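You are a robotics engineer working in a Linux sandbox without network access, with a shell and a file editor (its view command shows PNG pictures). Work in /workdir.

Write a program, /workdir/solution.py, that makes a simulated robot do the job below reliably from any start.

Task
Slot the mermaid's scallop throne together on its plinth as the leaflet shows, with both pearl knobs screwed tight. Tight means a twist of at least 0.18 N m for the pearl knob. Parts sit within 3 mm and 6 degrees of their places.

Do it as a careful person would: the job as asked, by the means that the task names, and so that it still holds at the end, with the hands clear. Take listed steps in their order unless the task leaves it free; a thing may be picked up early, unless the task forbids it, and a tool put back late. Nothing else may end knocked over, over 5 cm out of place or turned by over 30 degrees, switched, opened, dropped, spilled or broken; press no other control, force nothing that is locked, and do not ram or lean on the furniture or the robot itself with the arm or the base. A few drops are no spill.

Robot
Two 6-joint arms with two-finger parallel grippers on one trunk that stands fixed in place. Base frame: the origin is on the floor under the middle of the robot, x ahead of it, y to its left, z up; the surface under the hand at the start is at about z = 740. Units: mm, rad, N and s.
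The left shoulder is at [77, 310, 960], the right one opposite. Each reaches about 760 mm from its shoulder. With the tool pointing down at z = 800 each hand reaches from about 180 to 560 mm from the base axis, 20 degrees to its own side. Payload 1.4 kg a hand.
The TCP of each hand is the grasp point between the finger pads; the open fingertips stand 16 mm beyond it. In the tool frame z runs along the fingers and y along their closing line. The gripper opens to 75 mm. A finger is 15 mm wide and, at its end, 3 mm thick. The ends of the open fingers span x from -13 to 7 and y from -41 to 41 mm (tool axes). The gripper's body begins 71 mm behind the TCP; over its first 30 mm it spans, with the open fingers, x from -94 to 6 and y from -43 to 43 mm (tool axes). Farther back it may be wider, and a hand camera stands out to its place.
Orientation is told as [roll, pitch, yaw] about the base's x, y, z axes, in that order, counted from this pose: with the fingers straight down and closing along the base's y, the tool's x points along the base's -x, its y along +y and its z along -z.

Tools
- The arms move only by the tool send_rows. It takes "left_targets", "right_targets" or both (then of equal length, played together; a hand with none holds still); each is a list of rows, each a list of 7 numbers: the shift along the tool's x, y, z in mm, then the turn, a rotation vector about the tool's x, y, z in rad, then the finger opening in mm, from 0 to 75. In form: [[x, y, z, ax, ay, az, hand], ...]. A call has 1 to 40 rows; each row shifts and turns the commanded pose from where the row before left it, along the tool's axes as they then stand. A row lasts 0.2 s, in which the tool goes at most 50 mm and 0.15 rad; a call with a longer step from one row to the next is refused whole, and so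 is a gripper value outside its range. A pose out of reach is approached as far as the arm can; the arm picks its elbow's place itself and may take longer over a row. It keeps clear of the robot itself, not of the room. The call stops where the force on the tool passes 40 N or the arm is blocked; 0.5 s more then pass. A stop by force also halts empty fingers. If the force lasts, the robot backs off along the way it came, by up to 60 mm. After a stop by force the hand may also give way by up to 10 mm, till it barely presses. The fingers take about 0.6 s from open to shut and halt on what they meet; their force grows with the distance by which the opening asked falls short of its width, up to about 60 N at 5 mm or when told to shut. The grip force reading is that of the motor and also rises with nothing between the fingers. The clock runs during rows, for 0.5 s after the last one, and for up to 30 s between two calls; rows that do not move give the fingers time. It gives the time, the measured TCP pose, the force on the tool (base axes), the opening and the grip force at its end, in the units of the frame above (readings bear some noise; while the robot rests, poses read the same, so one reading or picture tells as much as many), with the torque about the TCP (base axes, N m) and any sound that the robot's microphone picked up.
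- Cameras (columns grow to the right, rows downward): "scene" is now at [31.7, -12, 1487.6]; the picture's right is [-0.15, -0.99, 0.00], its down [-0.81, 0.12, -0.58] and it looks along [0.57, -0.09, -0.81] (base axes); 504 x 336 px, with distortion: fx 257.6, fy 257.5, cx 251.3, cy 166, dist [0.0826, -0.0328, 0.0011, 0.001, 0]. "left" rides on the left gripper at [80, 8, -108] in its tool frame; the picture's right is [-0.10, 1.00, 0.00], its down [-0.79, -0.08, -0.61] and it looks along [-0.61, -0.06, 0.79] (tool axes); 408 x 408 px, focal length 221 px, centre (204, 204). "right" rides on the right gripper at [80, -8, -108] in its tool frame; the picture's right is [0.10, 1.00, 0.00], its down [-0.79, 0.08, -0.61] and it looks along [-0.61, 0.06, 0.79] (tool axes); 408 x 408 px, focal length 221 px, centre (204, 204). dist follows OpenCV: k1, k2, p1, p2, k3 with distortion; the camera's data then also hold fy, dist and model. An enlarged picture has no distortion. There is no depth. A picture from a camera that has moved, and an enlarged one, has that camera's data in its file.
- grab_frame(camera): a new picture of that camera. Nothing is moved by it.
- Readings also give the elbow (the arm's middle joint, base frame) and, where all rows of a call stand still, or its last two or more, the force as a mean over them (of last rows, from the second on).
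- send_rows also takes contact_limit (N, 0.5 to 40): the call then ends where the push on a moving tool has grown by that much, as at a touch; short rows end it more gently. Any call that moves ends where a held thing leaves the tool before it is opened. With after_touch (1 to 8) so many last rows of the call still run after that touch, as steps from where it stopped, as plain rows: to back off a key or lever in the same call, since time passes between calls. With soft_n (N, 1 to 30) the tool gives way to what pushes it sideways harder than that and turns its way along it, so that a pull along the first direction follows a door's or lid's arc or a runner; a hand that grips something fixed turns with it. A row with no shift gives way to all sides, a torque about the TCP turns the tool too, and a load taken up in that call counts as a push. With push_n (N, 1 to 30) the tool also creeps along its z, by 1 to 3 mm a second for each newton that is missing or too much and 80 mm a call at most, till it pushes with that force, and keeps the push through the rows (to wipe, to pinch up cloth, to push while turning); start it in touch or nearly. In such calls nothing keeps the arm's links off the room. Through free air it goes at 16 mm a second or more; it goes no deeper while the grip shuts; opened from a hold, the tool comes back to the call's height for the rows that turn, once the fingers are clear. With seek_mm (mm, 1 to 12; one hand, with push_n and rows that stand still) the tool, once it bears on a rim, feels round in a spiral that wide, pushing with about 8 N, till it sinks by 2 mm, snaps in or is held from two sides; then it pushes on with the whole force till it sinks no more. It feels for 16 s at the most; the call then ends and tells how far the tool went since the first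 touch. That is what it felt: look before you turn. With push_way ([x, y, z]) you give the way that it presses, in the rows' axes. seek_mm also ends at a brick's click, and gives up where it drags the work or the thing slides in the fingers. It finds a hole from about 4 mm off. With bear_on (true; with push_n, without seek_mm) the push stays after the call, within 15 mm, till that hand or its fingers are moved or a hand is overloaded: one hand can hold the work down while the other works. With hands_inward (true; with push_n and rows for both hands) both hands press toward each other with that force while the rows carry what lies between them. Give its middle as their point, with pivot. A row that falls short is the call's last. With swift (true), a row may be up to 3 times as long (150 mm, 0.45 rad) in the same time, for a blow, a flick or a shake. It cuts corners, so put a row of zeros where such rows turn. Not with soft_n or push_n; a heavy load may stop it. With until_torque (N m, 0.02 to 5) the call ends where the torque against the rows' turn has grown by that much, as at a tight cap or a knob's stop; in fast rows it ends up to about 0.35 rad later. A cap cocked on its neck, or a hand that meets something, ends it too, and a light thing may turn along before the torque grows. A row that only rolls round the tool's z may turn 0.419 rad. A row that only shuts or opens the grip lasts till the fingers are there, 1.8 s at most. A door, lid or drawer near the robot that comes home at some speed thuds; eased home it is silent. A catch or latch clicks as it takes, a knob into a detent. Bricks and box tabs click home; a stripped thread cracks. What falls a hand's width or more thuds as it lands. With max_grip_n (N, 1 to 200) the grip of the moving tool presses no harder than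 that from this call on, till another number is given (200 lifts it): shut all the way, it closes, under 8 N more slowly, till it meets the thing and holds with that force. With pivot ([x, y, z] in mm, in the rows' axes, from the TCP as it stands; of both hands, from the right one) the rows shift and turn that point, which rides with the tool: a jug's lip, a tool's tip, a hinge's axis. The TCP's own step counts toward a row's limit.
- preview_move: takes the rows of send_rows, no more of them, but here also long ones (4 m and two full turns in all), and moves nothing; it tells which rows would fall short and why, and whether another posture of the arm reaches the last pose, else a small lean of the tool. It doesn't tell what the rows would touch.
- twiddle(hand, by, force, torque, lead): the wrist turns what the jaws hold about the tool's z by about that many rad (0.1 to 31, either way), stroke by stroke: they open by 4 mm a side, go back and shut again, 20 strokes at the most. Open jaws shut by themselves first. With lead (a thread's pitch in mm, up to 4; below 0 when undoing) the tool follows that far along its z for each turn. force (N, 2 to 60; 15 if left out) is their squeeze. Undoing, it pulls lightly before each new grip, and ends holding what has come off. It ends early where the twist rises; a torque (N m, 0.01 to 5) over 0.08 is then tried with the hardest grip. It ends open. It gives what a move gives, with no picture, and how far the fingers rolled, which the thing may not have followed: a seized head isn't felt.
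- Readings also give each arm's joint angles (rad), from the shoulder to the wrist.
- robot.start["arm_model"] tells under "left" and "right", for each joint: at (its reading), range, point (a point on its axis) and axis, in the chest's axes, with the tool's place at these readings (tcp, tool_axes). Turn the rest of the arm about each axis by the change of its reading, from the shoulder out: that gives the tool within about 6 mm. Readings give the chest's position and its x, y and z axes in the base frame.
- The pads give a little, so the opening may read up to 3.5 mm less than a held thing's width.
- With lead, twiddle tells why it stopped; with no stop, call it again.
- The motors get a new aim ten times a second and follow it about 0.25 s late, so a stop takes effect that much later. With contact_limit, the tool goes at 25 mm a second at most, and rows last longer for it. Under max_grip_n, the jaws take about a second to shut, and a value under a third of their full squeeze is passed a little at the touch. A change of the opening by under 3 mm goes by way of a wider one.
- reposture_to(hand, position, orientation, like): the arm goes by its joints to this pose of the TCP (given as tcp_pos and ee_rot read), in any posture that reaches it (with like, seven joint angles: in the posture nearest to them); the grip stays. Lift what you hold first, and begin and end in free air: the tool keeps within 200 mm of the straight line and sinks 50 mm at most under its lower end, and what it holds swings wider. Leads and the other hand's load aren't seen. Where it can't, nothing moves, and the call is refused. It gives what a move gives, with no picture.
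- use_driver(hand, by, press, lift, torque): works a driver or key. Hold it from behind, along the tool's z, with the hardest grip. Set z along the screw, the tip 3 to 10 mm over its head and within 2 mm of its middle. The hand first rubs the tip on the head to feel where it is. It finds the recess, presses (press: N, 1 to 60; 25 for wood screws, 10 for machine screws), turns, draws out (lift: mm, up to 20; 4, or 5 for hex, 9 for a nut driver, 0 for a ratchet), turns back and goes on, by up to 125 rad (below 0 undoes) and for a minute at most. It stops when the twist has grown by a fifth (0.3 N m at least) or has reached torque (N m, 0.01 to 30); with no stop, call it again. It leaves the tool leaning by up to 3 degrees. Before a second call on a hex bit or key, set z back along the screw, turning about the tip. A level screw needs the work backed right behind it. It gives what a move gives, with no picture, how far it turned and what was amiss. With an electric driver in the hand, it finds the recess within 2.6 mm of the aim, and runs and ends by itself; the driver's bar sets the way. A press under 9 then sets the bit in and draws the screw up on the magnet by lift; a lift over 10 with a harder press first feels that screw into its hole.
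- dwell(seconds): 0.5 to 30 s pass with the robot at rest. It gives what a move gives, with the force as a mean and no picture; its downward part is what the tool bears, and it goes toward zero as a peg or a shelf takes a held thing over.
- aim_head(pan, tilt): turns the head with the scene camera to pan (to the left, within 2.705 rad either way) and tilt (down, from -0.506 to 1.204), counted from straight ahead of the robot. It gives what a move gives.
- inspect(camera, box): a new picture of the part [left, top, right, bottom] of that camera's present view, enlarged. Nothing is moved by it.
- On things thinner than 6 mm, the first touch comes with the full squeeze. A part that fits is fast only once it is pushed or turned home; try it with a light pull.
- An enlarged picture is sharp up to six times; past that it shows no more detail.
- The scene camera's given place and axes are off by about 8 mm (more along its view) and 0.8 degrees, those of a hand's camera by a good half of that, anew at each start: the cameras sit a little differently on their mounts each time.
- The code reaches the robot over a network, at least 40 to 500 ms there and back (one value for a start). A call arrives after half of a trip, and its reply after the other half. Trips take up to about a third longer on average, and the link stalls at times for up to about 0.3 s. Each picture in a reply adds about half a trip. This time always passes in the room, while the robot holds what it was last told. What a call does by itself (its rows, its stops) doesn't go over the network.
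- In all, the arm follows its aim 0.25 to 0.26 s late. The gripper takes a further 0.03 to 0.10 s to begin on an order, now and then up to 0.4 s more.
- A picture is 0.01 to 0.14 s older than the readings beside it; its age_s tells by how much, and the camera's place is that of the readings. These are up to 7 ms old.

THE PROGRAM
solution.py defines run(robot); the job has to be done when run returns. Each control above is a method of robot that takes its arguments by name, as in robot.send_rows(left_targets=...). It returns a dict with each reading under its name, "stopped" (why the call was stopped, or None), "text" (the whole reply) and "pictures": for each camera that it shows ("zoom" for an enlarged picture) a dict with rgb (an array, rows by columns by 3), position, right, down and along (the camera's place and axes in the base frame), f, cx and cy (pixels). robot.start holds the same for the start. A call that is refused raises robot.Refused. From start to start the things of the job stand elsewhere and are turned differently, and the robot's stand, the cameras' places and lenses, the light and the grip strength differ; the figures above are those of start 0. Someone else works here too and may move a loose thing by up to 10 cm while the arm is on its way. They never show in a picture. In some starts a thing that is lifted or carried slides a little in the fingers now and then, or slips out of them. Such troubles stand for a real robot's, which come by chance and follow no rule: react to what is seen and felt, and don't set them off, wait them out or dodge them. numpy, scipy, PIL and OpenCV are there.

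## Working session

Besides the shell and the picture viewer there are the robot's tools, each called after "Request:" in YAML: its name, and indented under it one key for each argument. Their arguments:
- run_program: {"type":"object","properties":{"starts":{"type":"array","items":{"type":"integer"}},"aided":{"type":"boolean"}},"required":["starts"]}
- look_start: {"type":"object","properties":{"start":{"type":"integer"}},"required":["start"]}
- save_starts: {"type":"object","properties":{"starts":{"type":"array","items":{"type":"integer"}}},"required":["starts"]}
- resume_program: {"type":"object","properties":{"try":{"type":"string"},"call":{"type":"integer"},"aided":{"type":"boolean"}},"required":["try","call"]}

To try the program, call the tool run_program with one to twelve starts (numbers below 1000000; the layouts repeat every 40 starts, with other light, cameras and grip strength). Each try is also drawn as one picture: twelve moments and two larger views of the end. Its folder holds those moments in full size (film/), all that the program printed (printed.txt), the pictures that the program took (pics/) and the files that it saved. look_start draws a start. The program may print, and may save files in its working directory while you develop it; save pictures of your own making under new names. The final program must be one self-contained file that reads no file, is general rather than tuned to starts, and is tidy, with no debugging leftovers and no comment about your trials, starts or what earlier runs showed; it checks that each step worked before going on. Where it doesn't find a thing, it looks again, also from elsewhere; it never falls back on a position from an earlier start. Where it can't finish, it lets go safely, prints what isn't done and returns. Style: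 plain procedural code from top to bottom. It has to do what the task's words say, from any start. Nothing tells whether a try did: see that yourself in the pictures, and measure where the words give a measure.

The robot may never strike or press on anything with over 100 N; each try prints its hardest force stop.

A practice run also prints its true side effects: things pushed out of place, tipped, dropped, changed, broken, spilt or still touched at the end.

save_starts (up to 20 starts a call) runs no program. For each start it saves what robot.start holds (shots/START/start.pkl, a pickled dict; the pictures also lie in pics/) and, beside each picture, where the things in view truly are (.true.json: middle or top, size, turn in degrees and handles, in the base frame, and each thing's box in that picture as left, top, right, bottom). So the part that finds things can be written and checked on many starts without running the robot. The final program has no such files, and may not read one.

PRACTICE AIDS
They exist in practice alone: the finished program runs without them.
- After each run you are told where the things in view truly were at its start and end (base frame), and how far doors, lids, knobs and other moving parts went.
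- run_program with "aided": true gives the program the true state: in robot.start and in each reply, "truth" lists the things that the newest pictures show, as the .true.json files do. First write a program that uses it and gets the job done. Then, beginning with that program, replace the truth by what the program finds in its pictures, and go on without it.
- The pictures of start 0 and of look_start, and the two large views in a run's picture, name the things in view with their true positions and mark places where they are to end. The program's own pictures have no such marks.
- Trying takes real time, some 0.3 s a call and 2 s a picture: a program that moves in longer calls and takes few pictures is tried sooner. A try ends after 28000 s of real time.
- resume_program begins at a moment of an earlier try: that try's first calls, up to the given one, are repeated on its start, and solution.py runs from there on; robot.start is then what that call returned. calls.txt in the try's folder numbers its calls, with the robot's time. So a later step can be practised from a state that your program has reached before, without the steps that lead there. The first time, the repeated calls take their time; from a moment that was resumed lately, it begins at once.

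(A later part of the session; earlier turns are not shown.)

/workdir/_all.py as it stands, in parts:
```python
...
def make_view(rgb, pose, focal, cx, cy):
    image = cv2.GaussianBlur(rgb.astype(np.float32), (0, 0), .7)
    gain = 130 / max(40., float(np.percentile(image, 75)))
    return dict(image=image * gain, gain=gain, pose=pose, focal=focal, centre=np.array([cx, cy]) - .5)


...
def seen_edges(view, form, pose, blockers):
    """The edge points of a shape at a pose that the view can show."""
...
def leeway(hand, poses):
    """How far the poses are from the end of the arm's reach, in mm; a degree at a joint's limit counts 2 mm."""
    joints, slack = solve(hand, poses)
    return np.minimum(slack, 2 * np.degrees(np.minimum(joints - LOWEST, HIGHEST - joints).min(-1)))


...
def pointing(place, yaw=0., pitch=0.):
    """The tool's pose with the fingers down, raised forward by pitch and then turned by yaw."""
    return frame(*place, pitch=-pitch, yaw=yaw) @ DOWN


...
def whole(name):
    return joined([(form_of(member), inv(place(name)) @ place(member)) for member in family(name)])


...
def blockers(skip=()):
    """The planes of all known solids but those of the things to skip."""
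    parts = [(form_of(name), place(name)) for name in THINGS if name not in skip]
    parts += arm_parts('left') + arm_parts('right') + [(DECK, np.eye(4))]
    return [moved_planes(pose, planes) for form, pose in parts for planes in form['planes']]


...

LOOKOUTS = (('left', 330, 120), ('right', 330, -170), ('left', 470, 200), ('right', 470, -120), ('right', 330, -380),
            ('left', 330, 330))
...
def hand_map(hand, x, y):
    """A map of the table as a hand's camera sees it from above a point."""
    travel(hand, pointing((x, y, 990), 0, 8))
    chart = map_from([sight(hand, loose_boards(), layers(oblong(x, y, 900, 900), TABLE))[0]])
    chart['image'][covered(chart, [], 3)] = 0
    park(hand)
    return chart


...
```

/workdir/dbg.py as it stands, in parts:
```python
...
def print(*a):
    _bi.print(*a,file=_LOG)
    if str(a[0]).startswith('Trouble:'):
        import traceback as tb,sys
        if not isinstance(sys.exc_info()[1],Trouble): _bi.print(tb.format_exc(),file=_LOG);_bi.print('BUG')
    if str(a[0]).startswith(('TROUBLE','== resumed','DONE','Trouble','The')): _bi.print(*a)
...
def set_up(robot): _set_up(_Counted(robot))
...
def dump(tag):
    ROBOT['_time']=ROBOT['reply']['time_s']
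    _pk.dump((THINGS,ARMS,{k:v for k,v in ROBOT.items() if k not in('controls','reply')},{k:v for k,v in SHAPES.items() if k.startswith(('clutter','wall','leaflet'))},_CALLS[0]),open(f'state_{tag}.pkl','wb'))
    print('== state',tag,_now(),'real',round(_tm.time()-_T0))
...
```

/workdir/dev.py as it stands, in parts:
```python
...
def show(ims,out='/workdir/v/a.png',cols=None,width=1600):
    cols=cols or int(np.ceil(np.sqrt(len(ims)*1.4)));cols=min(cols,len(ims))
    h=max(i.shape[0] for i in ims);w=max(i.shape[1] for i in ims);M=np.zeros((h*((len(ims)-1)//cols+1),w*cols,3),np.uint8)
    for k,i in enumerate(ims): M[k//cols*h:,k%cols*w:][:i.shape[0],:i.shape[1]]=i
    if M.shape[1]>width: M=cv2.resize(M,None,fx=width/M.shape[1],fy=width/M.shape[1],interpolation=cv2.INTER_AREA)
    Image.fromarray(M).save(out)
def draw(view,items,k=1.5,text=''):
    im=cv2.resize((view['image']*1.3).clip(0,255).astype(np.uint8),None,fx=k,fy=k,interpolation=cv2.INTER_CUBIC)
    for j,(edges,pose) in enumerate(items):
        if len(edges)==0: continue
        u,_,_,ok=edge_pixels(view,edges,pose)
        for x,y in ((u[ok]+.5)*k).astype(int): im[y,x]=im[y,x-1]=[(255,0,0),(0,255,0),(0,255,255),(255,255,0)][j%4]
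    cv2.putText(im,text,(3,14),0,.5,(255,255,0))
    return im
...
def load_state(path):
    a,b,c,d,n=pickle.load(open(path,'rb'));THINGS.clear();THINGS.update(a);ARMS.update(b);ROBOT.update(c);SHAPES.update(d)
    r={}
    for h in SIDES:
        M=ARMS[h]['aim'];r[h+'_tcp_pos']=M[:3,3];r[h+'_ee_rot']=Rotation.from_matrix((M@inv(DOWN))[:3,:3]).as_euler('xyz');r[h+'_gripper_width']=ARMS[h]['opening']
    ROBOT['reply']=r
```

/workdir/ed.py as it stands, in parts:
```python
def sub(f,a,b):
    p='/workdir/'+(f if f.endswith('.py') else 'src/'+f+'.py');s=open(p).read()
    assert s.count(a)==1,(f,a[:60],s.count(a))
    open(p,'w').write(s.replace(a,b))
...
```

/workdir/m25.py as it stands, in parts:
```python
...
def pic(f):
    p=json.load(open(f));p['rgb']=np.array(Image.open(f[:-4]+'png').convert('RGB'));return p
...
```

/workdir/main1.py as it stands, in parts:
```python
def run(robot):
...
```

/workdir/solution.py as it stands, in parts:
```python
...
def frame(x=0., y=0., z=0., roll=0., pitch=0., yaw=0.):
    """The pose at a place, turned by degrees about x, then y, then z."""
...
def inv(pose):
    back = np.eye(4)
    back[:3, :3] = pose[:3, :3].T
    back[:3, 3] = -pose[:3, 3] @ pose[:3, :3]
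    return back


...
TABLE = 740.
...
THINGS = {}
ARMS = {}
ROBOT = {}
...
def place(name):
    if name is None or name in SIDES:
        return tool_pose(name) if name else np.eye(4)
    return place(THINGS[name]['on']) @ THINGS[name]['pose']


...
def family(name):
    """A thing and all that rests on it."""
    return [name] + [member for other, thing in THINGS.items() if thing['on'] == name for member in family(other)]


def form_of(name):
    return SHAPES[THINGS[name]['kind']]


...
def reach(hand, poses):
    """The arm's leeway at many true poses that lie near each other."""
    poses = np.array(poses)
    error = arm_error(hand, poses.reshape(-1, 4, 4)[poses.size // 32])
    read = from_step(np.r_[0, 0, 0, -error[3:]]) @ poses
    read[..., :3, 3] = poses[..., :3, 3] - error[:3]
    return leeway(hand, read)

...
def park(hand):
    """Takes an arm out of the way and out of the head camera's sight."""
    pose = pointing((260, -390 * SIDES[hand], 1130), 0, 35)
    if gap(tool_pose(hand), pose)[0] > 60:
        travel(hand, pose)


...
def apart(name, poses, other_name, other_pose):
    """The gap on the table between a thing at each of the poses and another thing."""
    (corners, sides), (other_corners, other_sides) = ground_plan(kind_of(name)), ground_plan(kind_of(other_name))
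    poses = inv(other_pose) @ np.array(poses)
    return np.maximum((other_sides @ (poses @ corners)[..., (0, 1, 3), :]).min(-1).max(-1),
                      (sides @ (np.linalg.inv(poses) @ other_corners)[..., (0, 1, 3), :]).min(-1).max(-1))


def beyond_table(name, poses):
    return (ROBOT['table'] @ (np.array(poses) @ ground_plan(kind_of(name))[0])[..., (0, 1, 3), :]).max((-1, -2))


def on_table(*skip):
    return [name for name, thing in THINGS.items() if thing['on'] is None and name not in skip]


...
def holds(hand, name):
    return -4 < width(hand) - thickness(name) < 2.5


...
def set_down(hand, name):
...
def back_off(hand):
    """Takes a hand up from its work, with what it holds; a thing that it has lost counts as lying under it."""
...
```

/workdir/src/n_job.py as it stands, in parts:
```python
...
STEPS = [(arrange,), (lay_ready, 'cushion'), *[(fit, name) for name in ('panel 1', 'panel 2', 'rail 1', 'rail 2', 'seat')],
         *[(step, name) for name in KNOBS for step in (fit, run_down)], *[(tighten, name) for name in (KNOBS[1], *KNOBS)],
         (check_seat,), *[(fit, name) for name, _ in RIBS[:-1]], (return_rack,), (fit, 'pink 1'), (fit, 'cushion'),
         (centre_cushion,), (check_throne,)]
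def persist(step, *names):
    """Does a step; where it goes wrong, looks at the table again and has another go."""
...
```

```bash
cd /workdir && cat dbg.py main1.py build.py dev.py ed.py lg.sh m25.py
```

```text
# ---- development only
import pickle as _pk, time as _tm, functools as _ft
from PIL import Image as _Im
np.set_printoptions(precision=1,suppress=True,linewidth=200)
import builtins as _bi, glob as _gl
_LOG=open('log.txt','w',buffering=1)
def print(*a):
    _bi.print(*a,file=_LOG)
    if str(a[0]).startswith('Trouble:'):
        import traceback as tb,sys
        if not isinstance(sys.exc_info()[1],Trouble): _bi.print(tb.format_exc(),file=_LOG);_bi.print('BUG')
    if str(a[0]).startswith(('TROUBLE','== resumed','DONE','Trouble','The')): _bi.print(*a)
_N=[0];_T0=_tm.time();_VIEWS=[];_CALLS=[0];_TRUTH={}
def deg6(M):
    s=to_step(M);s[3:]=np.degrees(s[3:]);return s
def _now(): return f"[{ROBOT['reply']['time_s']:.0f}s #{_CALLS[0]}]"
def _draw(view,items,text):
    k=816/view['image'].shape[1] if view['image'].shape[1]<816 else 1
    im=cv2.resize((view['image']*1.3).clip(0,255).astype(np.uint8),None,fx=k,fy=k,interpolation=cv2.INTER_CUBIC)
    for j,name in enumerate(items):
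        edges=seen_edges(view,whole(name) if j or name in BOARDS else form_of(name),place(name),blockers(family(name)))
        if len(edges):
            u,_,_,ok=edge_pixels(view,edges,place(name))
            for x,y in ((u[ok]+.5)*k).astype(int): im[y,x]=im[y,x-1]=im[y-1,x]=((255,0,0),(0,255,0))[j%2]
    cv2.putText(im,text,(3,18),0,.6,(255,255,0),2)
    return im
def _save(views,items,text):
    _N[0]+=1
    for i,v in enumerate(views): _Im.fromarray(_draw(v,items,f'{_N[0]} {text}')).save(f'o{_N[0]:03d}_{i}.jpg',quality=85)
    return f'o{_N[0]}'
_LAST=[None]
_locate=locate
def locate(*a,**k):
    _LAST[0]=r=_locate(*a,**k);return r
def _fit(): return f'share {np.round(_LAST[0][1]*100).astype(int)} sd {_LAST[0][2]}' if _LAST[0] else '-'
class _Counted:
    def __init__(s,r): s.r=r;s.start=r.start;s.Refused=r.Refused
    def __getattr__(s,n):
        def f(**k):
            r=getattr(s.r,n)(**k);_CALLS[0]+=1
            for t in r.get('truth',[]) if k.get('camera')=='scene' else []: _TRUTH.setdefault('new',[]).append(t)
            e=[l for l in r['text'].split('\n') if not l.startswith(('left_','right_','chest','head','time_s')) and 'joints allow' not in l] if n not in('inspect','grab_frame') else []
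            if e or r.get('stopped'): print('   >>',_CALLS[0],n,r.get('stopped'),str(e)[:500])
            return r
        return f
_set_up=set_up
def set_up(robot): _set_up(_Counted(robot))
def _wrap(name,after):
    f=globals()[name]
    def g(*a,**k):
        _LAST[0]=None
        try: r=f(*a,**k)
        except Trouble as e:
            print('  FAIL',name,e,_fit());raise
        after(r,*a,**k);return r
    globals()[name]=g
def _before(name,say):
    f=globals()[name]
    def g(*a,**k):
        say(*a,**k);return f(*a,**k)
    globals()[name]=g
_head_view=head_view
def head_view(p):
    _TRUTH['new']=[];_VIEWS[:]=[_head_view(p)];return _VIEWS[0]
_wrap('spot',lambda r,n,p:print('    spot',n,_fit()[:11],place(n)[:2,3],round(heading(place(n)),1)))
def _sight(r,h,names,p):
    if not r[1] and len(names)==1 and names[0]!='plinth': snap('sight',r[0],h,names)
    e=arm_error(h,read_pose(h));print('    sight',h,r[1],_fit(),'err',e[:3],np.degrees(e[3:]),'' if r[1] else _save([r[0]],names[:1],'sight'))
_wrap('sight',_sight)
_rem=remeasure
def remeasure(n,views,*a,**k):
    old=place(n);r=_rem(n,views,*a,**k);print('    remeasure',n,r,_fit()[:14],deg6(inv(old)@place(n)),_save(views,[n]+[THINGS[n]['on']]*bool(THINGS[n]['on']),n));return r
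_ih=in_hand
def in_hand(h,n,views):
    old=THINGS[n]['pose'];r=_ih(h,n,views);print('    in_hand',n,np.round(r*100),deg6(THINGS[n]['pose']@inv(old)),_save(views,[n,'plinth'],n));return r
_GOAL=[None]
_before('gauge',lambda h,n,g:_GOAL.__setitem__(0,g))
_wrap('gauge',lambda r,h,n,g:print('   gauged',_now(),*miss_of(n,g)))
def _bring(r,h,n,pose,stride=6,force=(0,0,0),point=(0,0,0),sag=None):
    home=place('plinth')@_GOAL[0] if _GOAL[0] is not None else pose
    d=deg6(inv(home)@place(n));want=carry(inv(home)@pose,point);got=carry(inv(home)@place(n),point)
    print('     bring',_CALLS[0],'F',np.array(force)@home[:3,:3],'want',want,'miss',got-want,'ang',d[3:],'lag',lag(h)[:3])
_wrap('bring',_bring)
_wrap('wiggle',lambda r,h,n,p,*a,**k:print('     wiggled',deg6(inv(p)@place(n))))
_wrap('approach',lambda r,h,n,g,*a:print('   at grip',_now(),deg6(inv(place(n)@g)@tool_pose(h))))
def _take(h,n,g):
    _GOAL[0]=None;print('TAKE',_now(),n,h,'tilt',round(float(tilt_of(g))),'reach',reach(h,[place(n)@g]))
_before('take',_take)
_wrap('take',lambda r,h,n,g:print('   taken',_now(),'width',width(h),'lag',lag(h)[:3],'z',round(place(n)[2,3]-TABLE,1)))
_wrap('come_to',lambda r,n:print('   come_to',r[0],r[2]))
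_wrap('travel',lambda r,h,p:print('    travel',_now(),h,deg6(inv(p)@tool_pose(h))))
_END=[None]
def _drag(n,p,hd,g):
    _END[0]=p(6)[-1];print('DRAG',_now(),n,'from',place(n)[:2,3],round(heading(place(n))),'to',_END[0][:2,3],round(heading(_END[0])))
_before('drag',_drag)
_wrap('drag',lambda r,n,p,hd,g:print('   dragged',_now(),place(n)[:2,3],round(heading(place(n))),_save(_VIEWS,[n],n)))
_wrap('find_board',lambda r,n:None)
_wrap('measure_place',lambda r,h,n,g:print('PLACED',_now(),n,*miss_of(n,g),truth_of(n)))
def truth_of(n):
    T=_TRUTH.get('new',[]);P=[t for t in T if 'plinth' in t['name']];key=n.split()[0]
    if not P: return ''
    P=frame(*P[0]['centre'][:2],740,yaw=P[0]['yaw'])
    return [(carry(inv(P),t['centre']),round(wrap(t['yaw']-heading(P))),t['tilt']) for t in T if key in t['name'] and abs(carry(inv(P),t['centre'])[:2]).max()<110]
def snap(tag,*x):
    x=[{k:v for k,v in a.items() if isinstance(k,str)} if isinstance(a,dict) else a for a in x]
    _pk.dump((THINGS,ARMS,{k:v for k,v in ROBOT.items() if k!='controls'},{k:v for k,v in SHAPES.items() if k.startswith(('clutter','wall','leaflet'))},x),open(f'snap_{tag}{_CALLS[0]}.pkl','wb'))
def dump(tag):
    ROBOT['_time']=ROBOT['reply']['time_s']
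    _pk.dump((THINGS,ARMS,{k:v for k,v in ROBOT.items() if k not in('controls','reply')},{k:v for k,v in SHAPES.items() if k.startswith(('clutter','wall','leaflet'))},_CALLS[0]),open(f'state_{tag}.pkl','wb'))
    print('== state',tag,_now(),'real',round(_tm.time()-_T0))
def undump(robot):
    """finds the saved state that belongs to this moment"""
    ROBOT.update(controls=_Counted(robot),reply=robot.start)
    if 'left_tcp_pos' not in robot.start: act('dwell',seconds=.5)
    t=ROBOT['reply']['time_s'];best=None
    for f in sorted(_gl.glob('/workdir/runs/*/state_*.pkl')):
        try:
            st=_pk.load(open(f,'rb'));ts=st[2].get('_time') or [float(l.split()[1]) for l in open(f.rsplit('/',1)[0]+'/calls.txt') if l[0].isdigit() and int(l.split()[0])<=st[4]][-1]
        except Exception: continue
        d=abs(t-ts)+sum(gap(st[1][h]['aim'],read_pose(h))[0] for h in SIDES)/10
        if not best or d<best[0]: best=d,f,st
    a,b,c,d,n=best[2];_CALLS[0]+=n;THINGS.update(a);ARMS.update(b);ROBOT.update(c);SHAPES.update(d);ROBOT.setdefault('empty spots',[])
    print('== resumed',best[1][14:],round(best[0],1))

_before('look_again',lambda:(print('LOOK',_now()),dump(f'trouble{_CALLS[0]}')))
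_tmap=table_map
def table_map(*a):
    c=_tmap(*a);_pk.dump({k:v for k,v in c.items() if isinstance(k,str)},open(f'chart{_CALLS[0]}.pkl','wb'));_Im.fromarray((c['image']*1.2).clip(0,255).astype(np.uint8)).save(f'chart{_CALLS[0]}.jpg');return c
_wrap('plan_places',lambda r:print('PLAN',r[0][:2,3],heading(r[0]),(r[1]-place('rib rack'))[:2,3],heading(r[1])))
_wrap('roll',lambda r,h,t,a,b,s,st,*x,**k:print('      roll',_CALLS[0],round(a,1),round(b,1),'wound',round(-np.degrees(lag(h)[5]),1),'at',deg6(inv(t)@tool_pose(h))[:3],width(h)))
def run(robot):
    import traceback
    try:
        first=0
        if robot.start.get('time_s',1)>0: undump(robot);first=ROBOT['step']
        else: set_up(robot);ROBOT['step']=0;dump('setup')
        for k in range(first,len(STEPS)):
            ROBOT['step']=k;print('STEP',k,STEPS[k][0].__name__,*STEPS[k][1:]);persist(*STEPS[k]);ROBOT['step']=k+1;dump(f'{k+1:02d}')
        print('DONE',_now())
    except Exception as e:
        print('TROUBLE',_now(),repr(e));print(traceback.format_exc());dump('trouble')
"""build.py main.py : src/[a-y]*.py + main -> solution.py"""
import glob,sys
src=''.join(open(f).read() for f in sorted(glob.glob('/workdir/src/[a-y]_*.py')))
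for f in sys.argv[1:]: src+='\n\n'+open(f).read()
open('/workdir/solution.py','w').write(src)
"""dev helper: load src pieces into one namespace"""
import glob,pickle,os
os.environ.setdefault('OMP_NUM_THREADS','1')
_src=''.join(open(f).read() for f in sorted(glob.glob('/workdir/src/[a-y]_*.py')))
exec(compile(_src,'/workdir/_all.py','exec'),globals())
open('/workdir/_all.py','w').write(_src)
from PIL import Image
np.set_printoptions(precision=2,suppress=True,linewidth=200)
def show(ims,out='/workdir/v/a.png',cols=None,width=1600):
    cols=cols or int(np.ceil(np.sqrt(len(ims)*1.4)));cols=min(cols,len(ims))
    h=max(i.shape[0] for i in ims);w=max(i.shape[1] for i in ims);M=np.zeros((h*((len(ims)-1)//cols+1),w*cols,3),np.uint8)
    for k,i in enumerate(ims): M[k//cols*h:,k%cols*w:][:i.shape[0],:i.shape[1]]=i
    if M.shape[1]>width: M=cv2.resize(M,None,fx=width/M.shape[1],fy=width/M.shape[1],interpolation=cv2.INTER_AREA)
    Image.fromarray(M).save(out)
def draw(view,items,k=1.5,text=''):
    im=cv2.resize((view['image']*1.3).clip(0,255).astype(np.uint8),None,fx=k,fy=k,interpolation=cv2.INTER_CUBIC)
    for j,(edges,pose) in enumerate(items):
        if len(edges)==0: continue
        u,_,_,ok=edge_pixels(view,edges,pose)
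        for x,y in ((u[ok]+.5)*k).astype(int): im[y,x]=im[y,x-1]=[(255,0,0),(0,255,0),(0,255,255),(255,255,0)][j%4]
    cv2.putText(im,text,(3,14),0,.5,(255,255,0))
    return im
def pose_of(p):
    M=frame(*p['position']);M[:3,:3]=Rotation.from_matrix(np.c_[p['right'],p['down'],p['along']]).as_matrix();return M
def view_of(p): return make_view(p['rgb'],pose_of(p),p['f'],p['cx'],p['cy'])
def deg6(M):
    s=to_step(M);s[3:]=np.degrees(s[3:]);return s
def load_state(path):
    a,b,c,d,n=pickle.load(open(path,'rb'));THINGS.clear();THINGS.update(a);ARMS.update(b);ROBOT.update(c);SHAPES.update(d)
    r={}
    for h in SIDES:
        M=ARMS[h]['aim'];r[h+'_tcp_pos']=M[:3,3];r[h+'_ee_rot']=Rotation.from_matrix((M@inv(DOWN))[:3,:3]).as_euler('xyz');r[h+'_gripper_width']=ARMS[h]['opening']
    ROBOT['reply']=r
def sub(f,a,b):
    p='/workdir/'+(f if f.endswith('.py') else 'src/'+f+'.py');s=open(p).read()
    assert s.count(a)==1,(f,a[:60],s.count(a))
    open(p,'w').write(s.replace(a,b))
def redef(f,name,text):
    p='/workdir/src/'+f+'.py';s=open(p).read();i=s.index(f'def {name}(');j=s.find('\n\n\n',i)
    open(p,'w').write(s[:i]+text.strip('\n')+(s[j:] if j>0 else '\n'))
# lg.sh RUN START [from] [to] : compact log
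f=$(ls -d runs/$(printf %03d $1)_start$2)/log.txt
grep -v "  bring\|    travel\|      roll" $f | sed 's/ sd \[[^]]*\]//; s/  */ /g; s/\[ /[/g' | cut -c1-${W:-170} | sed -n "${3:-1},${4:-90}p"
from dev import *
import json,sys,dev
def pic(f):
    p=json.load(open(f));p['rgb']=np.array(Image.open(f[:-4]+'png').convert('RGB'));return p
def at_state(run,state,hand):
    load_state(f'runs/{run}/state_{state}.pkl')
    side=SIDES[hand];nominal=frame(79.6,-7.9*side,-107.9,-37.75,0,90-5.6*side)
    want=ARMS[hand]['aim']@nominal
    fs=glob.glob(f'runs/{run}/pics/*zoom.json')
    f=min(fs,key=lambda f:np.linalg.norm(np.array(json.load(open(f))['position'])-want[:3,3]))
    p=pic(f);M=pose_of(p)@inv(nominal);r=ROBOT['reply'];r[hand+'_tcp_pos']=M[:3,3];r[hand+'_ee_rot']=Rotation.from_matrix((M@inv(DOWN))[:3,:3]).as_euler('xyz')
    return make_view(p['rgb'],tool_pose(hand)@ARMS[hand]['mount'],p['f'],p['cx'],p['cy'])
if __name__=='__main__':
  ims=[]
  for run,state in (('031_start0','trouble691'),('031_start2','trouble720')):
    view=at_state(run,state,'left');name='rib rack';anchor=place(name);form=whole(name);hiding=[blockers(family(name))]
    for search in [(14, (-3, 0, 3), (-6, 0, 6)), (50, (-8, -4, 0, 4, 8), (-25, -12, 0, 12, 25))]:
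        pose=locate([view],form,anchor,FREE,hiding,*search)[0]
        pose,sh,sp=locate([view],form,pose,FREE,hiding)
        print(run,sh,sp,deg6(inv(anchor)@pose))
        low=dict(form,edges=form['edges'][form['edges'][:,2]<35])
        p2,s2,sp2=locate([view],low,pose,FREE,hiding);print('  low',len(seen_edges(view,low,pose,hiding[0])),s2,sp2,deg6(inv(pose)@p2))
    ims+= [draw(view,[(seen_edges(view,form,pose,hiding[0]),pose)],2),draw(view,[(seen_edges(view,form,p2,hiding[0]),p2)],2)]
  show(ims,cols=2)
```

```bash
cd /workdir && cat > t1.py <<'E'
from dev import *
for z,p in ((990,8),(960,12),(950,15),(960,18)):
    print(z,p,[round(float(leeway(h,pointing((x,y,z),0,p)))) for h,x,y in (('left', 330, 120), ('right', 330, -170), ('left', 450, 200), ('right', 450, -150), ('right', 330, -380),('left', 330, 330))])
E
python3 t1.py | head; ls runs | tail -8
```

```text
990 8 [29, 32, 14, 8, 34, 35]
960 12 [51, 54, 42, 37, 56, 56]
950 15 [61, 64, 55, 50, 66, 67]
960 18 [62, 66, 60, 55, 67, 68]
030_start10
030_start13
030_start3
031_start0
031_start10
031_start2
031_start3
032_start0
```

```bash
cd /workdir && cat > t2.py <<'E'
from ed import *
sub('l_start',"""('left', 470, 200), ('right', 470, -120)""","""('left', 450, 200), ('right', 450, -150)""")
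sub('l_start',"pointing((x, y, 990), 0, 8)","pointing((x, y, 960), 0, 12)")
s=open('src/n_job.py').read()
s+='''

def free_spot(hand, name):
    """The nearest clear place on the table where a hand can set down what it holds."""
    held = THINGS[name]['pose']
    foot = -np.vstack(form_of(name)['solids'])[:, 2].min()
    spots = np.array([frame(x, y, TABLE + foot, yaw=yaw) for x in range(260, 600, 30) for y in range(-450, 420, 30)
                      for yaw in range(0, 360, 30)])
    gaps = np.min([apart(name, spots, thing, place(thing)) for thing in on_table()], 0)
    spare = reach(hand, frame(z=35) @ spots @ inv(held))
    merit = gaps.clip(None, 50) + spare.clip(None, 30) - 999 * (beyond_table(name, spots) > -40)
    return spots[(merit - .02 * np.linalg.norm((spots - place(name))[:, :3, 3], axis=1)).argmax()]


def give_up(steps):
    """Sets down what the hands hold, takes them away, and tells which steps are left."""
    for hand in ARMS:
        try:
            back_off(hand)
            for name in family(hand)[1:]:
                THINGS[name]['spot'] = free_spot(hand, name)
                set_down(hand, name)
            park(hand)
        except Exception as trouble:
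            print(f'Trouble: {trouble}')
    print('Not done: ' + ', '.join(' '.join([step.__name__.replace('_', ' '), *names]) for step, *names in steps))
'''
open('src/n_job.py','w').write(s)
open('src/z_run.py','w').write('''def run(robot):
    steps = list(STEPS)
    try:
        set_up(robot)
        while steps:
            persist(*steps[0])
            steps.pop(0)
        print('The throne is built.')
    except Exception as trouble:
        print(f'Giving up: {trouble}')
        give_up(steps)
''')
sub('main1.py',"dump('trouble')","dump('trouble');give_up(STEPS[ROBOT.get('step',0):])")
E
python3 t2.py && python3 build.py dbg.py main1.py && python3 -c "import ast;ast.parse(open('solution.py').read())"
```

```text
(no output)
```

```bash
cd /workdir && (nohup sh -c 'for i in $(seq 1 60); do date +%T; ps -eo pid,etimes,times,pcpu,rss,cmd --sort=-times | head -7 | cut -c1-120; sleep 60; done' > cpu.txt 2>&1 &) ; sleep 1; echo ok
```

```text
ok
```

Request:
run_program:
  starts: [42,43,50,46]

```text
start 42: the program ran to its end; ended at 1749 s after 934 calls; force stops 0; side effects: none; picture: runs/033_start42/film.png
truly, at the start (base frame, mm): throne plinth middle [522.0, -169.0, 789.0], turned -95.0 degrees; teal side panel middle [471.0, -482.0, 783.0], turned -110.0 degrees; blue cross rail middle [392.0, -452.0, 763.0], turned -110.0 degrees; teal side panel middle [510.0, -496.0, 783.0], turned -110.0 degrees; blue cross rail middle [431.0, -467.0, 763.0], turned -110.0 degrees; throne seat middle [506.0, -336.0, 751.0], turned -9.0 degrees; pink shell rib middle [615.0, 219.0, 808.0], turned -99.0 degrees; yellow shell rib middle [638.0, 96.0, 803.0], turned -99.0 degrees; yellow shell rib middle [514.0, 116.0, 803.0], turned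 -99.0 degrees; orange shell rib middle [571.0, 205.0, 792.0], turned -99.0 degrees; orange shell rib middle [654.0, 191.0, 792.0], turned -99.0 degrees; purple shell rib middle [597.0, 102.0, 780.0], turned -99.0 degrees; purple shell rib middle [530.0, 214.0, 780.0], turned -99.0 degrees; red velvet cushion middle [626.0, -17.0, 749.0], turned -9.0 degrees; pearl knob middle [411.0, 75.0, 752.0], turned 99.0 degrees; pearl knob middle [428.0, -35.0, 752.0], turned 153.0 degrees
truly, at the end (base frame, mm): throne plinth middle [426.0, -48.0, 789.0], turned -35.0 degrees; teal side panel middle [389.0, -23.0, 785.0], turned -125.0 degrees; teal side panel middle [463.0, -74.0, 785.0], turned 55.0 degrees; blue cross rail middle [410.0, -71.0, 805.0], turned 146.0 degrees; throne seat middle [426.0, -48.0, 831.0], turned -35.0 degrees; pink shell rib middle [499.0, 263.0, 808.0], turned -103.0 degrees; yellow shell rib middle [482.0, -38.0, 884.0], turned -35.0 degrees; yellow shell rib middle [435.0, 74.0, 750.0], turned 150.0 degrees; orange shell rib middle [397.0, 21.0, 873.0], turned 145.0 degrees; orange shell rib middle [502.0, -52.0, 873.0], turned -35.0 degrees; purple shell rib middle [382.0, 31.0, 860.0], turned 145.0 degrees; purple shell rib middle [516.0, -62.0, 860.0], turned -35.0 degrees; red velvet cushion middle [375.0, -207.0, 749.0], turned -7.0 degrees; pearl knob middle [350.0, -38.0, 839.0], turned 165.0 degrees; pearl knob middle [462.0, -116.0, 839.0], turned -113.0 degrees; panel rack middle [451.0, -474.0, 748.0], turned -110.0 degrees
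Trouble: the left arm has no clear way
Trouble: the left arm has no clear way
Trouble: the left arm has no clear way
Trouble: the left arm has no clear way
Trouble: the left arm has no clear way
TROUBLE [1723s #924] Trouble('the attempts are used up')

start 43: the program ran to its end; ended at 1824 s after 824 calls; force stops 0; side effects: none; picture: runs/033_start43/film.png
truly, at the start (base frame, mm): throne plinth middle [395.0, -82.0, 789.0], turned -99.0 degrees; teal side panel middle [395.0, -403.0, 783.0], turned -91.0 degrees; blue cross rail middle [311.0, -402.0, 763.0], turned -91.0 degrees; teal side panel middle [437.0, -403.0, 783.0], turned -91.0 degrees; blue cross rail middle [353.0, -403.0, 763.0], turned -91.0 degrees; throne seat middle [368.0, -256.0, 751.0], turned -5.0 degrees; pink shell rib middle [486.0, 282.0, 808.0], turned -105.0 degrees; yellow shell rib middle [496.0, 157.0, 803.0], turned -105.0 degrees; yellow shell rib middle [374.0, 190.0, 803.0], turned -105.0 degrees; orange shell rib middle [440.0, 272.0, 792.0], turned -105.0 degrees; orange shell rib middle [521.0, 250.0, 792.0], turned -105.0 degrees; purple shell rib middle [455.0, 167.0, 780.0], turned -105.0 degrees; purple shell rib middle [400.0, 286.0, 780.0], turned -105.0 degrees; red velvet cushion middle [486.0, 53.0, 749.0], turned -7.0 degrees; pearl knob middle [221.0, -136.0, 752.0], turned 135.0 degrees; pearl knob middle [576.0, 116.0, 752.0], turned -105.0 degrees
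truly, at the end (base frame, mm): throne plinth middle [289.0, -11.0, 789.0], turned -63.0 degrees; teal side panel middle [268.0, 29.0, 785.0], turned 27.0 degrees; teal side panel middle [310.0, -51.0, 785.0], turned 27.0 degrees; throne seat middle [290.0, -11.0, 831.0], turned -63.0 degrees; pink shell rib middle [326.0, 7.0, 889.0], turned 117.0 degrees; yellow shell rib middle [344.0, -28.0, 884.0], turned -63.0 degrees; yellow shell rib middle [307.0, 42.0, 884.0], turned 117.0 degrees; orange shell rib middle [296.0, 64.0, 873.0], turned 117.0 degrees; orange shell rib middle [355.0, -50.0, 873.0], turned -63.0 degrees; purple shell rib middle [288.0, 80.0, 860.0], turned 117.0 degrees; purple shell rib middle [363.0, -65.0, 860.0], turned -63.0 degrees; red velvet cushion middle [283.0, -13.0, 836.0], turned 118.0 degrees; pearl knob middle [289.0, -87.0, 839.0], turned -75.0 degrees; pearl knob middle [227.0, 33.0, 839.0], turned 151.0 degrees; tail fabric middle [363.0, 429.0, 748.0], turned -13.0 degrees; panel rack middle [374.0, -403.0, 748.0], turned -90.0 degrees
Trouble: the plinth is not where it was
DONE [1821s #824]

start 50: the program ran to its end; ended at 1858 s after 847 calls; force stops 0; side effects: none; picture: runs/033_start50/film.png
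truly, at the start (base frame, mm): throne plinth middle [396.0, -95.0, 789.0], turned -89.0 degrees; teal side panel middle [451.0, -421.0, 783.0], turned -109.0 degrees; blue cross rail middle [371.0, -394.0, 763.0], turned -109.0 degrees; teal side panel middle [490.0, -434.0, 783.0], turned -109.0 degrees; blue cross rail middle [411.0, -407.0, 763.0], turned -109.0 degrees; throne seat middle [358.0, -261.0, 751.0], turned 1.0 degrees; pink shell rib middle [474.0, 290.0, 808.0], turned -99.0 degrees; yellow shell rib middle [497.0, 167.0, 803.0], turned -99.0 degrees; yellow shell rib middle [372.0, 187.0, 803.0], turned -99.0 degrees; orange shell rib middle [429.0, 275.0, 792.0], turned -99.0 degrees; orange shell rib middle [512.0, 262.0, 792.0], turned -99.0 degrees; purple shell rib middle [455.0, 173.0, 780.0], turned -99.0 degrees; purple shell rib middle [388.0, 285.0, 780.0], turned -99.0 degrees; red velvet cushion middle [486.0, 53.0, 749.0], turned -7.0 degrees; pearl knob middle [251.0, 0.0, 752.0], turned -21.0 degrees; pearl knob middle [305.0, 75.0, 752.0], turned -144.0 degrees
truly, at the end (base frame, mm): throne plinth middle [316.0, -24.0, 789.0], turned -68.0 degrees; teal side panel middle [299.0, 18.0, 785.0], turned -158.0 degrees; teal side panel middle [333.0, -66.0, 785.0], turned 22.0 degrees; throne seat middle [317.0, -24.0, 831.0], turned -68.0 degrees; pink shell rib middle [354.0, -9.0, 889.0], turned 112.0 degrees; yellow shell rib middle [368.0, -46.0, 884.0], turned -68.0 degrees; yellow shell rib middle [339.0, 28.0, 884.0], turned 112.0 degrees; orange shell rib middle [330.0, 50.0, 873.0], turned 112.0 degrees; orange shell rib middle [378.0, -68.0, 873.0], turned -68.0 degrees; purple shell rib middle [323.0, 67.0, 860.0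], turned 112.0 degrees; purple shell rib middle [384.0, -85.0, 860.0], turned -68.0 degrees; red velvet cushion middle [309.0, -25.0, 836.0], turned 111.0 degrees; pearl knob middle [309.0, -100.0, 839.0], turned 105.0 degrees; pearl knob middle [258.0, 26.0, 839.0], turned -13.0 degrees; tail fabric middle [363.0, 429.0, 748.0], turned -13.0 degrees; panel rack middle [430.0, -414.0, 748.0], turned -109.0 degrees
Trouble: the plinth is not where it was
DONE [1855s #847]

start 46: the program ran to its end; ended at 1070 s after 561 calls; force stops 0; side effects: none; picture: runs/033_start46/film.png
truly, at the start (base frame, mm): throne plinth middle [431.0, -124.0, 789.0], turned -114.0 degrees; teal side panel middle [377.0, -450.0, 783.0], turned -103.0 degrees; blue cross rail middle [296.0, -430.0, 763.0], turned -103.0 degrees; teal side panel middle [418.0, -459.0, 783.0], turned -103.0 degrees; blue cross rail middle [337.0, -440.0, 763.0], turned -103.0 degrees; throne seat middle [400.0, -300.0, 751.0], turned -9.0 degrees; pink shell rib middle [509.0, 255.0, 808.0], turned -99.0 degrees; yellow shell rib middle [532.0, 131.0, 803.0], turned -99.0 degrees; yellow shell rib middle [408.0, 151.0, 803.0], turned -99.0 degrees; orange shell rib middle [464.0, 240.0, 792.0], turned -99.0 degrees; orange shell rib middle [547.0, 227.0, 792.0], turned -99.0 degrees; purple shell rib middle [491.0, 138.0, 780.0], turned -99.0 degrees; purple shell rib middle [424.0, 250.0, 780.0], turned -99.0 degrees; red velvet cushion middle [521.0, 18.0, 749.0], turned -7.0 degrees; pearl knob middle [327.0, 84.0, 752.0], turned 168.0 degrees; pearl knob middle [280.0, -42.0, 752.0], turned 30.0 degrees
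truly, at the end (base frame, mm): throne plinth middle [339.0, -105.0, 789.0], turned -83.0 degrees; throne seat middle [340.0, -106.0, 831.0], turned -83.0 degrees; pink shell rib middle [422.0, 217.0, 808.0], turned -120.0 degrees; yellow shell rib middle [403.0, 92.0, 803.0], turned -120.0 degrees; yellow shell rib middle [290.0, 156.0, 803.0], turned -120.0 degrees; orange shell rib middle [377.0, 218.0, 792.0], turned -120.0 degrees; orange shell rib middle [450.0, 177.0, 792.0], turned -120.0 degrees; purple shell rib middle [366.0, 113.0, 780.0], turned -120.0 degrees; purple shell rib middle [343.0, 241.0, 780.0], turned -120.0 degrees; red velvet cushion middle [519.0, -454.0, 749.0], turned -35.0 degrees; pearl knob middle [296.0, -42.0, 839.0], turned -130.0 degrees; pearl knob middle [312.0, -177.0, 839.0], turned 7.0 degrees; tail fabric middle [399.0, 394.0, 748.0], turned -13.0 degrees; panel rack middle [357.0, -445.0, 748.0], turned -104.0 degrees; teal mailer right inner wall middle [454.0, 484.0, 741.0], turned to -0.0 degrees (shut 90.0, open 0.0); teal mailer right front ear middle [399.0, 568.0, 741.0], turned to -0.0 degrees (shut 90.0, open 0.0)
truly, parts that move: teal mailer right inner wall turns from 90 (shut) to 0 (open) degrees: -0 at the start, -0 to -0 on the way, -0 at the end; teal mailer right front ear turns from 90 (shut) to 0 (open) degrees: -0 at the start, -0 to -0 on the way, -0 at the end
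Trouble: the rib rack is not where it was
Trouble: the rib rack is not where it was
Trouble: the rib rack is not where it was
Trouble: the rib rack is not where it was
Trouble: the rib rack is not where it was
TROUBLE [1057s #556] Trouble('the attempts are used up')
```

```bash
cd /workdir; sed -n '80,88p;240,248p;330,338p' cpu.txt; sh lg.sh 33 42 1 2000 | grep -n "" | tail -75 | cut -c1-200
```

```text
01:27:00
  PID ELAPSED     TIME %CPU   RSS CMD
    1   28257      105  0.3 18332 /process_api --firecracker-init --addr 0.0.0.0:2024 --max-ws-buffer-size 32768 --block
    1   29398      113  0.3 17840 /process_api --firecracker-init --addr 0.0.0.0:2024 --max-ws-buffer-size 32768 --block
01:47:01
  PID ELAPSED     TIME %CPU   RSS CMD
    1   29458      113  0.3 19064 /process_api --firecracker-init --addr 0.0.0.0:2024 --max-ws-buffer-size 32768 --block
 6808    2705       17  0.6     0 [kdamond.0]
  PID ELAPSED     TIME %CPU   RSS CMD
    1   30118      117  0.3 17008 /process_api --firecracker-init --addr 0.0.0.0:2024 --max-ws-buffer-size 32768 --block
 6808    3365       22  0.6     0 [kdamond.0]
01:59:01
  PID ELAPSED     TIME %CPU   RSS CMD
386: gauged [1598s #845] [5. 0.2 24.7] [7.4 -5.6 0.4]
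387: wiggled [0. 1.3 -0.4 0.4 0.1 -0.3]
388: spot plinth share [89] [442.9 -38.1] -34.5
389: sight left True share [79] err [18.3 22.2 -4.9] [1.4 3.6 2.1] 
390: in_hand orange 2 [86. 95.] [-0. 0.1 -0.1 0.4 0.1 -0. ] o76
391: gauged [1615s #854] [-0.2 0.3 -0.1] [0.7 0.1 -0.1]
392: spot plinth share [87] [442.7 -38.2] -34.5
393: sight left True share [81] err [16.9 20.7 -5.6] [1.4 3.8 1.9] 
394: remeasure orange 2 True share [83 97] [-0. 0.3 0.3 0.4 2.6 0.1] o77
395:PLACED [1622s #859] orange 2 [-0. 0.3 0.3] [0.4 2.6 0.1] 
396:== state 19 [1622s #859] real 2523
397:STEP 19 fit yellow 1
398:TAKE [1622s #859] yellow 1 left tilt 35 reach [45.6]
399: spot rib rack share [73] [480. 205.1] -103.3
400: sight left True share [87] err [13.6 15.7 -2.1] [-0.3 3.9 2. ] 
401: remeasure yellow 1 True share [78 94] [0.4 -0. 0.1 0.2 -0.2 0.8] o78
402: at grip [1636s #867] [-0.4 0.2 0.5 -0.3 -0.2 0.2]
403: wiggled [-0.2 1.5 38.8 0.2 -0.1 0.2]
404: taken [1643s #870] width 5.3 lag [-0.8 -0.8 1. ] z 61.2
405: spot plinth share [91] [442.7 -38.1] -34.5
406: sight left True share [77] err [20.1 21.1 -15.4] [1.1 3.9 0.9] 
407: in_hand yellow 1 [83. 86.] [-0.7 0.2 -1.4 -0.3 -1.2 -0.2] o79
408: gauged [1648s #873] [2.1 1.3 44.2] [8.1 -5.9 0.1]
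409: spot plinth share [92] [442.7 -38.1] -34.5
410: sight left True share [78] err [20. 21.7 -14. ] [0.9 3.9 0.9] 
411: in_hand yellow 1 [85. 86.] [-0.3 -0.1 0.3 -0. 0.2 0.1] o80
412: gauged [1652s #877] [2.9 0.3 24.6] [8. -4.6 0.3]
413: wiggled [-0.6 -1.7 -1.1 -0.7 0.3 -0. ]
414: spot plinth share [92] [442.7 -38.2] -34.4
415: sight left True share [76] err [19.5 21.8 -11.1] [1.1 3.7 1.1] 
416: in_hand yellow 1 [84. 96.] [-0.3 -0. 0.3 -0.2 0.3 0.2] o81
417: gauged [1669s #886] [0.4 -0.2 0.2] [0. 0.3 0. ]
418: spot plinth share [88] [442.6 -38.2] -34.5
419: sight left True share [75] err [12.7 24.8 -12.9] [-0.4 2.8 2.3] 
420: remeasure yellow 1 True share [74 90] [-1.1 -0.9 0.3 -0.1 3.9 1.5] o82
421:PLACED [1677s #891] yellow 1 [-1.1 -0.9 0.3] [-0.1 3.9 1.5] 
422:== state 20 [1677s #891] real 2611
423:STEP 20 fit yellow 2
424:TAKE [1677s #891] yellow 2 left tilt 10 reach [41.]
425: spot rib rack share [80] [480.1 205.1] -103.3
426: sight left True share [88] err [15.5 16.7 -3.9] [-0.3 3.3 2.1] 
427: remeasure yellow 2 True share [71 94] [0.1 -0.8 0.1 2.3 0.1 1.1] o83
428: at grip [1692s #898] [-0.3 0.8 0.3 0.1 -0.1 0.2]
429: wiggled [-1.2 -0.8 34.6 -0.5 0.2 0.3]
430: taken [1699s #901] width 5.0 lag [-1. -1.9 2.3] z 57.1
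431: FAIL travel the left arm has no clear way -
432:Trouble: the left arm has no clear way
433:LOOK [1699s #901]
434:== state trouble901 [1699s #901] real 2636
435: FAIL travel the left arm has no clear way -
436:Trouble: the left arm has no clear way
437:LOOK [1710s #909]
438:== state trouble909 [1710s #909] real 2655
439: FAIL travel the left arm has no clear way -
440:Trouble: the left arm has no clear way
441:LOOK [1715s #914]
442:== state trouble914 [1715s #914] real 2664
443: FAIL travel the left arm has no clear way -
444:Trouble: the left arm has no clear way
445:LOOK [1719s #919]
446:== state trouble919 [1719s #919] real 2674
447: FAIL travel the left arm has no clear way -
448:Trouble: the left arm has no clear way
449:TROUBLE [1723s #924] Trouble('the attempts are used up')
450:Traceback (most recent call last):
451: File "solution.py", line 2248, in run
452: ROBOT['step']=k;print('STEP',k,STEPS[k][0].__name__,*STEPS[k][1:]);persist(*STEPS[k]);ROBOT['step']=k+1;dump(f'{k+1:02d}')
453: ~~~~~~~^^^^^^^^^^^
454: File "solution.py", line 2080, in persist
455: raise Trouble('the attempts are used up')
456:<run_path>.Trouble: the attempts are used up
457:
458:== state trouble [1723s #924] real 2683
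459: sight left True share [78] err [15.9 20.1 -5.4] [0.6 4. 2. ] 
460:Not done: fit yellow 2, return rack, fit pink 1, fit cushion, centre cushion, check throne
```

```bash
cd /workdir && sh lg.sh 33 46 1 2000 | grep -n "" | tail -52 | cut -c1-200
```

```text
223: come_to right 115
224:== state 14 [954s #511] real 1560
225:STEP 14 check_seat
226: spot plinth share [78] [316.9 -110.5] -83.0
227: remeasure seat True share [94] sd [0.7 1.2 -0.2 0.2 -0. 0.1] o42
228:PLACED [961s #514] seat [0.7 1.2 -0.2] [0.2 -0. 0.1] 
229:== state 15 [961s #514] real 1569
230:STEP 15 fit purple 1
231:TAKE [961s #514] purple 1 right tilt 40 reach [73.2]
232: FAIL spot the rib rack is not where it was share [41]
233: FAIL approach the rib rack is not where it was share [41]
234: FAIL take the rib rack is not where it was share [41]
235:Trouble: the rib rack is not where it was
236:LOOK [970s #516]
237:== state trouble516 [970s #516] real 1577
238:TAKE [983s #524] purple 1 right tilt 30 reach [32.5]
239: FAIL spot the rib rack is not where it was share [51]
240: FAIL approach the rib rack is not where it was share [51]
241: FAIL take the rib rack is not where it was share [51]
242:Trouble: the rib rack is not where it was
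243:LOOK [994s #526]
244:== state trouble526 [994s #526] real 1600
245:TAKE [1007s #534] purple 1 right tilt 30 reach [32.5]
246: FAIL spot the rib rack is not where it was share [54]
247: FAIL approach the rib rack is not where it was share [54]
248: FAIL take the rib rack is not where it was share [54]
249:Trouble: the rib rack is not where it was
250:LOOK [1016s #536]
251:== state trouble536 [1016s #536] real 1622
252:TAKE [1028s #544] purple 1 right tilt 30 reach [32.5]
253: FAIL spot the rib rack is not where it was share [54]
254: FAIL approach the rib rack is not where it was share [54]
255: FAIL take the rib rack is not where it was share [54]
256:Trouble: the rib rack is not where it was
257:LOOK [1037s #546]
258:== state trouble546 [1037s #546] real 1645
259:TAKE [1049s #554] purple 1 right tilt 30 reach [32.5]
260: FAIL spot the rib rack is not where it was share [52]
261: FAIL approach the rib rack is not where it was share [52]
262: FAIL take the rib rack is not where it was share [52]
263:Trouble: the rib rack is not where it was
264:TROUBLE [1057s #556] Trouble('the attempts are used up')
265:Traceback (most recent call last):
266: File "solution.py", line 2248, in run
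267: ROBOT['step']=k;print('STEP',k,STEPS[k][0].__name__,*STEPS[k][1:]);persist(*STEPS[k]);ROBOT['step']=k+1;dump(f'{k+1:02d}')
268: ~~~~~~~^^^^^^^^^^^
269: File "solution.py", line 2080, in persist
270: raise Trouble('the attempts are used up')
271:<run_path>.Trouble: the attempts are used up
272:
273:== state trouble [1057s #556] real 1667
274:Not done: fit purple 1, fit purple 2, fit orange 1, fit orange 2, fit yellow 1, fit yellow 2, return rack, fit pink 1, fit cushion, centre cushion, check throne
```

```bash
cd /workdir && ls runs/033_start46/pics | tail -22 | tr '\n' ' '; cat > t3.py <<'E'
from m25 import *
run='033_start46'
load_state(f'runs/{run}/state_trouble556.pkl') if False else load_state(f'runs/{run}/state_trouble546.pkl')
fs=sorted(glob.glob(f'runs/{run}/pics/*zoom.json'))
ims=[]
for f in fs[-5:]:
    p=pic(f);print(f,np.round(p['position']),p['f'],p['rgb'].shape)
    if p['position'][2]>1400 and p['f']>600:
        view=make_view(p['rgb'],ROBOT['head'],p['f'],p['cx'],p['cy'])
        name='rib rack';form=whole(name);hiding=blockers(family(name))
        e=seen_edges(view,form,place(name),hiding);print(len(e),len(seen_edges(view,form,place(name),[])))
        ims.append(draw(view,[(e,place(name))],1.5))
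show(ims[-2:],cols=2)
E
python3 t3.py | head -20
```

```text
579_zoom.json 579_zoom.png 580_zoom.json 580_zoom.png 582_zoom.json 582_zoom.png 588_zoom.json 588_zoom.png 589_zoom.json 589_zoom.png 590_zoom.json 590_zoom.png 592_zoom.json 592_zoom.png 599_zoom.json 599_zoom.png 600_zoom.json 600_zoom.png 601_zoom.json 601_zoom.png 603_zoom.json 603_zoom.png runs/033_start46/pics/592_zoom.json [  28.  -11. 1484.] 825.2 (332, 504, 3)
318 924
runs/033_start46/pics/599_zoom.json [  28.  -11. 1484.] 549.3 (332, 504, 3)
runs/033_start46/pics/600_zoom.json [  28.  -11. 1484.] 483.3 (332, 504, 3)
runs/033_start46/pics/601_zoom.json [  28.  -11. 1484.] 515.5 (332, 504, 3)
runs/033_start46/pics/603_zoom.json [  28.  -11. 1484.] 825.2 (332, 504, 3)
318 924
```

View /workdir/v/a.png

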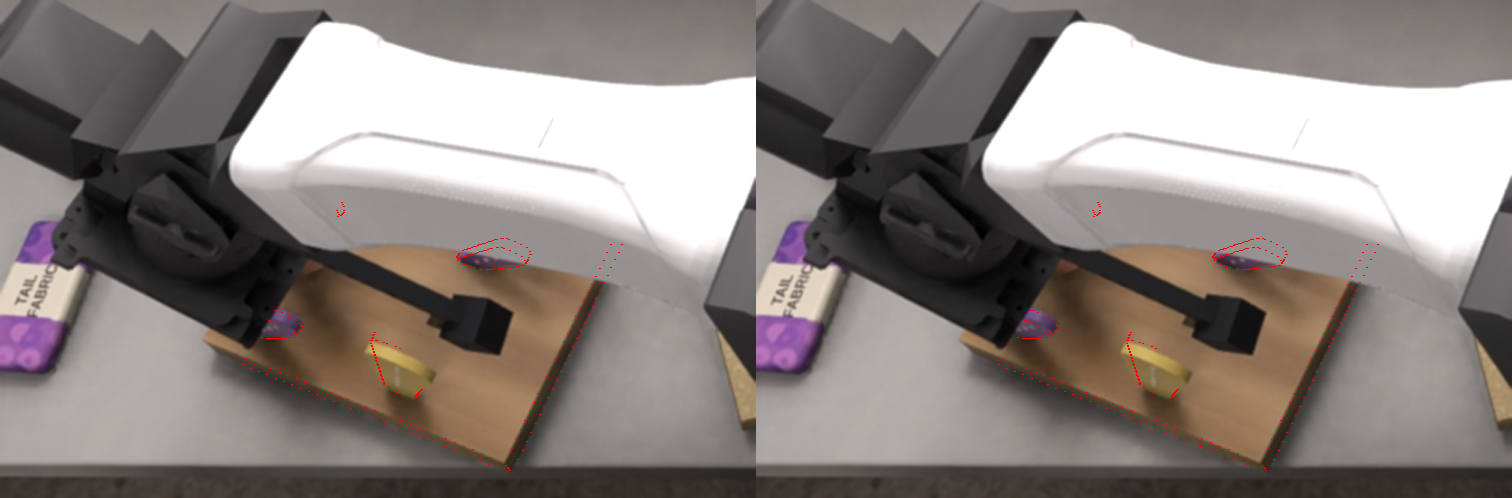

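```bash
cd /workdir && for s in 43 50; do echo == $s; sh lg.sh 33 $s 1 2000 | grep -B8 -A8 "^Trouble" | cut -c1-160; done
```

```text
== 43
== state 12 [1044s #441] real 1589
STEP 12 tighten knob 1
 spot plinth share [75] [293.7 -14.5] -62.9
 sight left True share [79] err [-3.5 -16.6 -3.2] [-4.4 -1.9 -2.3] 
 remeasure knob 1 True share [73 80] [-0.9 -0. 0. 0.4 0.1 0. ] o43
 at grip [1062s #447] [0.8 -0.3 -1.2 0.1 0. 0.1]
 come_to left 115
 FAIL spot the plinth is not where it was share [53]
Trouble: the plinth is not where it was
LOOK [1118s #484]
== state trouble484 [1118s #484] real 1713
 spot plinth share [76] [293.2 -14.4] -63.1
 sight left True share [82] err [-3.7 -16.7 -3. ] [-4.3 -1.8 -2.3] 
 remeasure knob 1 True share [60 83] [-0.8 0.1 0.1 0.7 -0.4 0. ] o44
 at grip [1147s #498] [-0.7 0.3 -0.4 -0.3 -0.1 0.2]
 come_to left 115
== state 13 [1172s #513] real 1781
== 50
== state 12 [1111s #468] real 1704
STEP 12 tighten knob 1
 spot plinth share [76] [323. -45.4] -68.6
 sight left True share [82] err [7.5 -8.3 -4.6] [-0.3 3.5 1.5] 
 remeasure knob 1 True share [76 73] [-1.1 0.4 0. -1.5 -0.6 0. ] o42
 at grip [1126s #474] [-0.7 -0.2 -0.7 -0.2 -0.2 -0.2]
 come_to left 115
 FAIL spot the plinth is not where it was share [47]
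Trouble: the plinth is not where it was
LOOK [1179s #510]
== state trouble510 [1179s #510] real 1831
 spot plinth share [77] [322.8 -45.1] -68.6
 sight left True share [85] err [7.6 -8.9 -4.6] [-0.2 3.4 1.5] 
 remeasure knob 1 True share [63 60] [-2.2 -0.8 -0. 1.6 -0.6 0. ] o43
 at grip [1209s #524] [-0.4 -0.4 1.3 -0. 0.2 0. ]
 come_to left 115
== state 13 [1252s #554] real 1943
```

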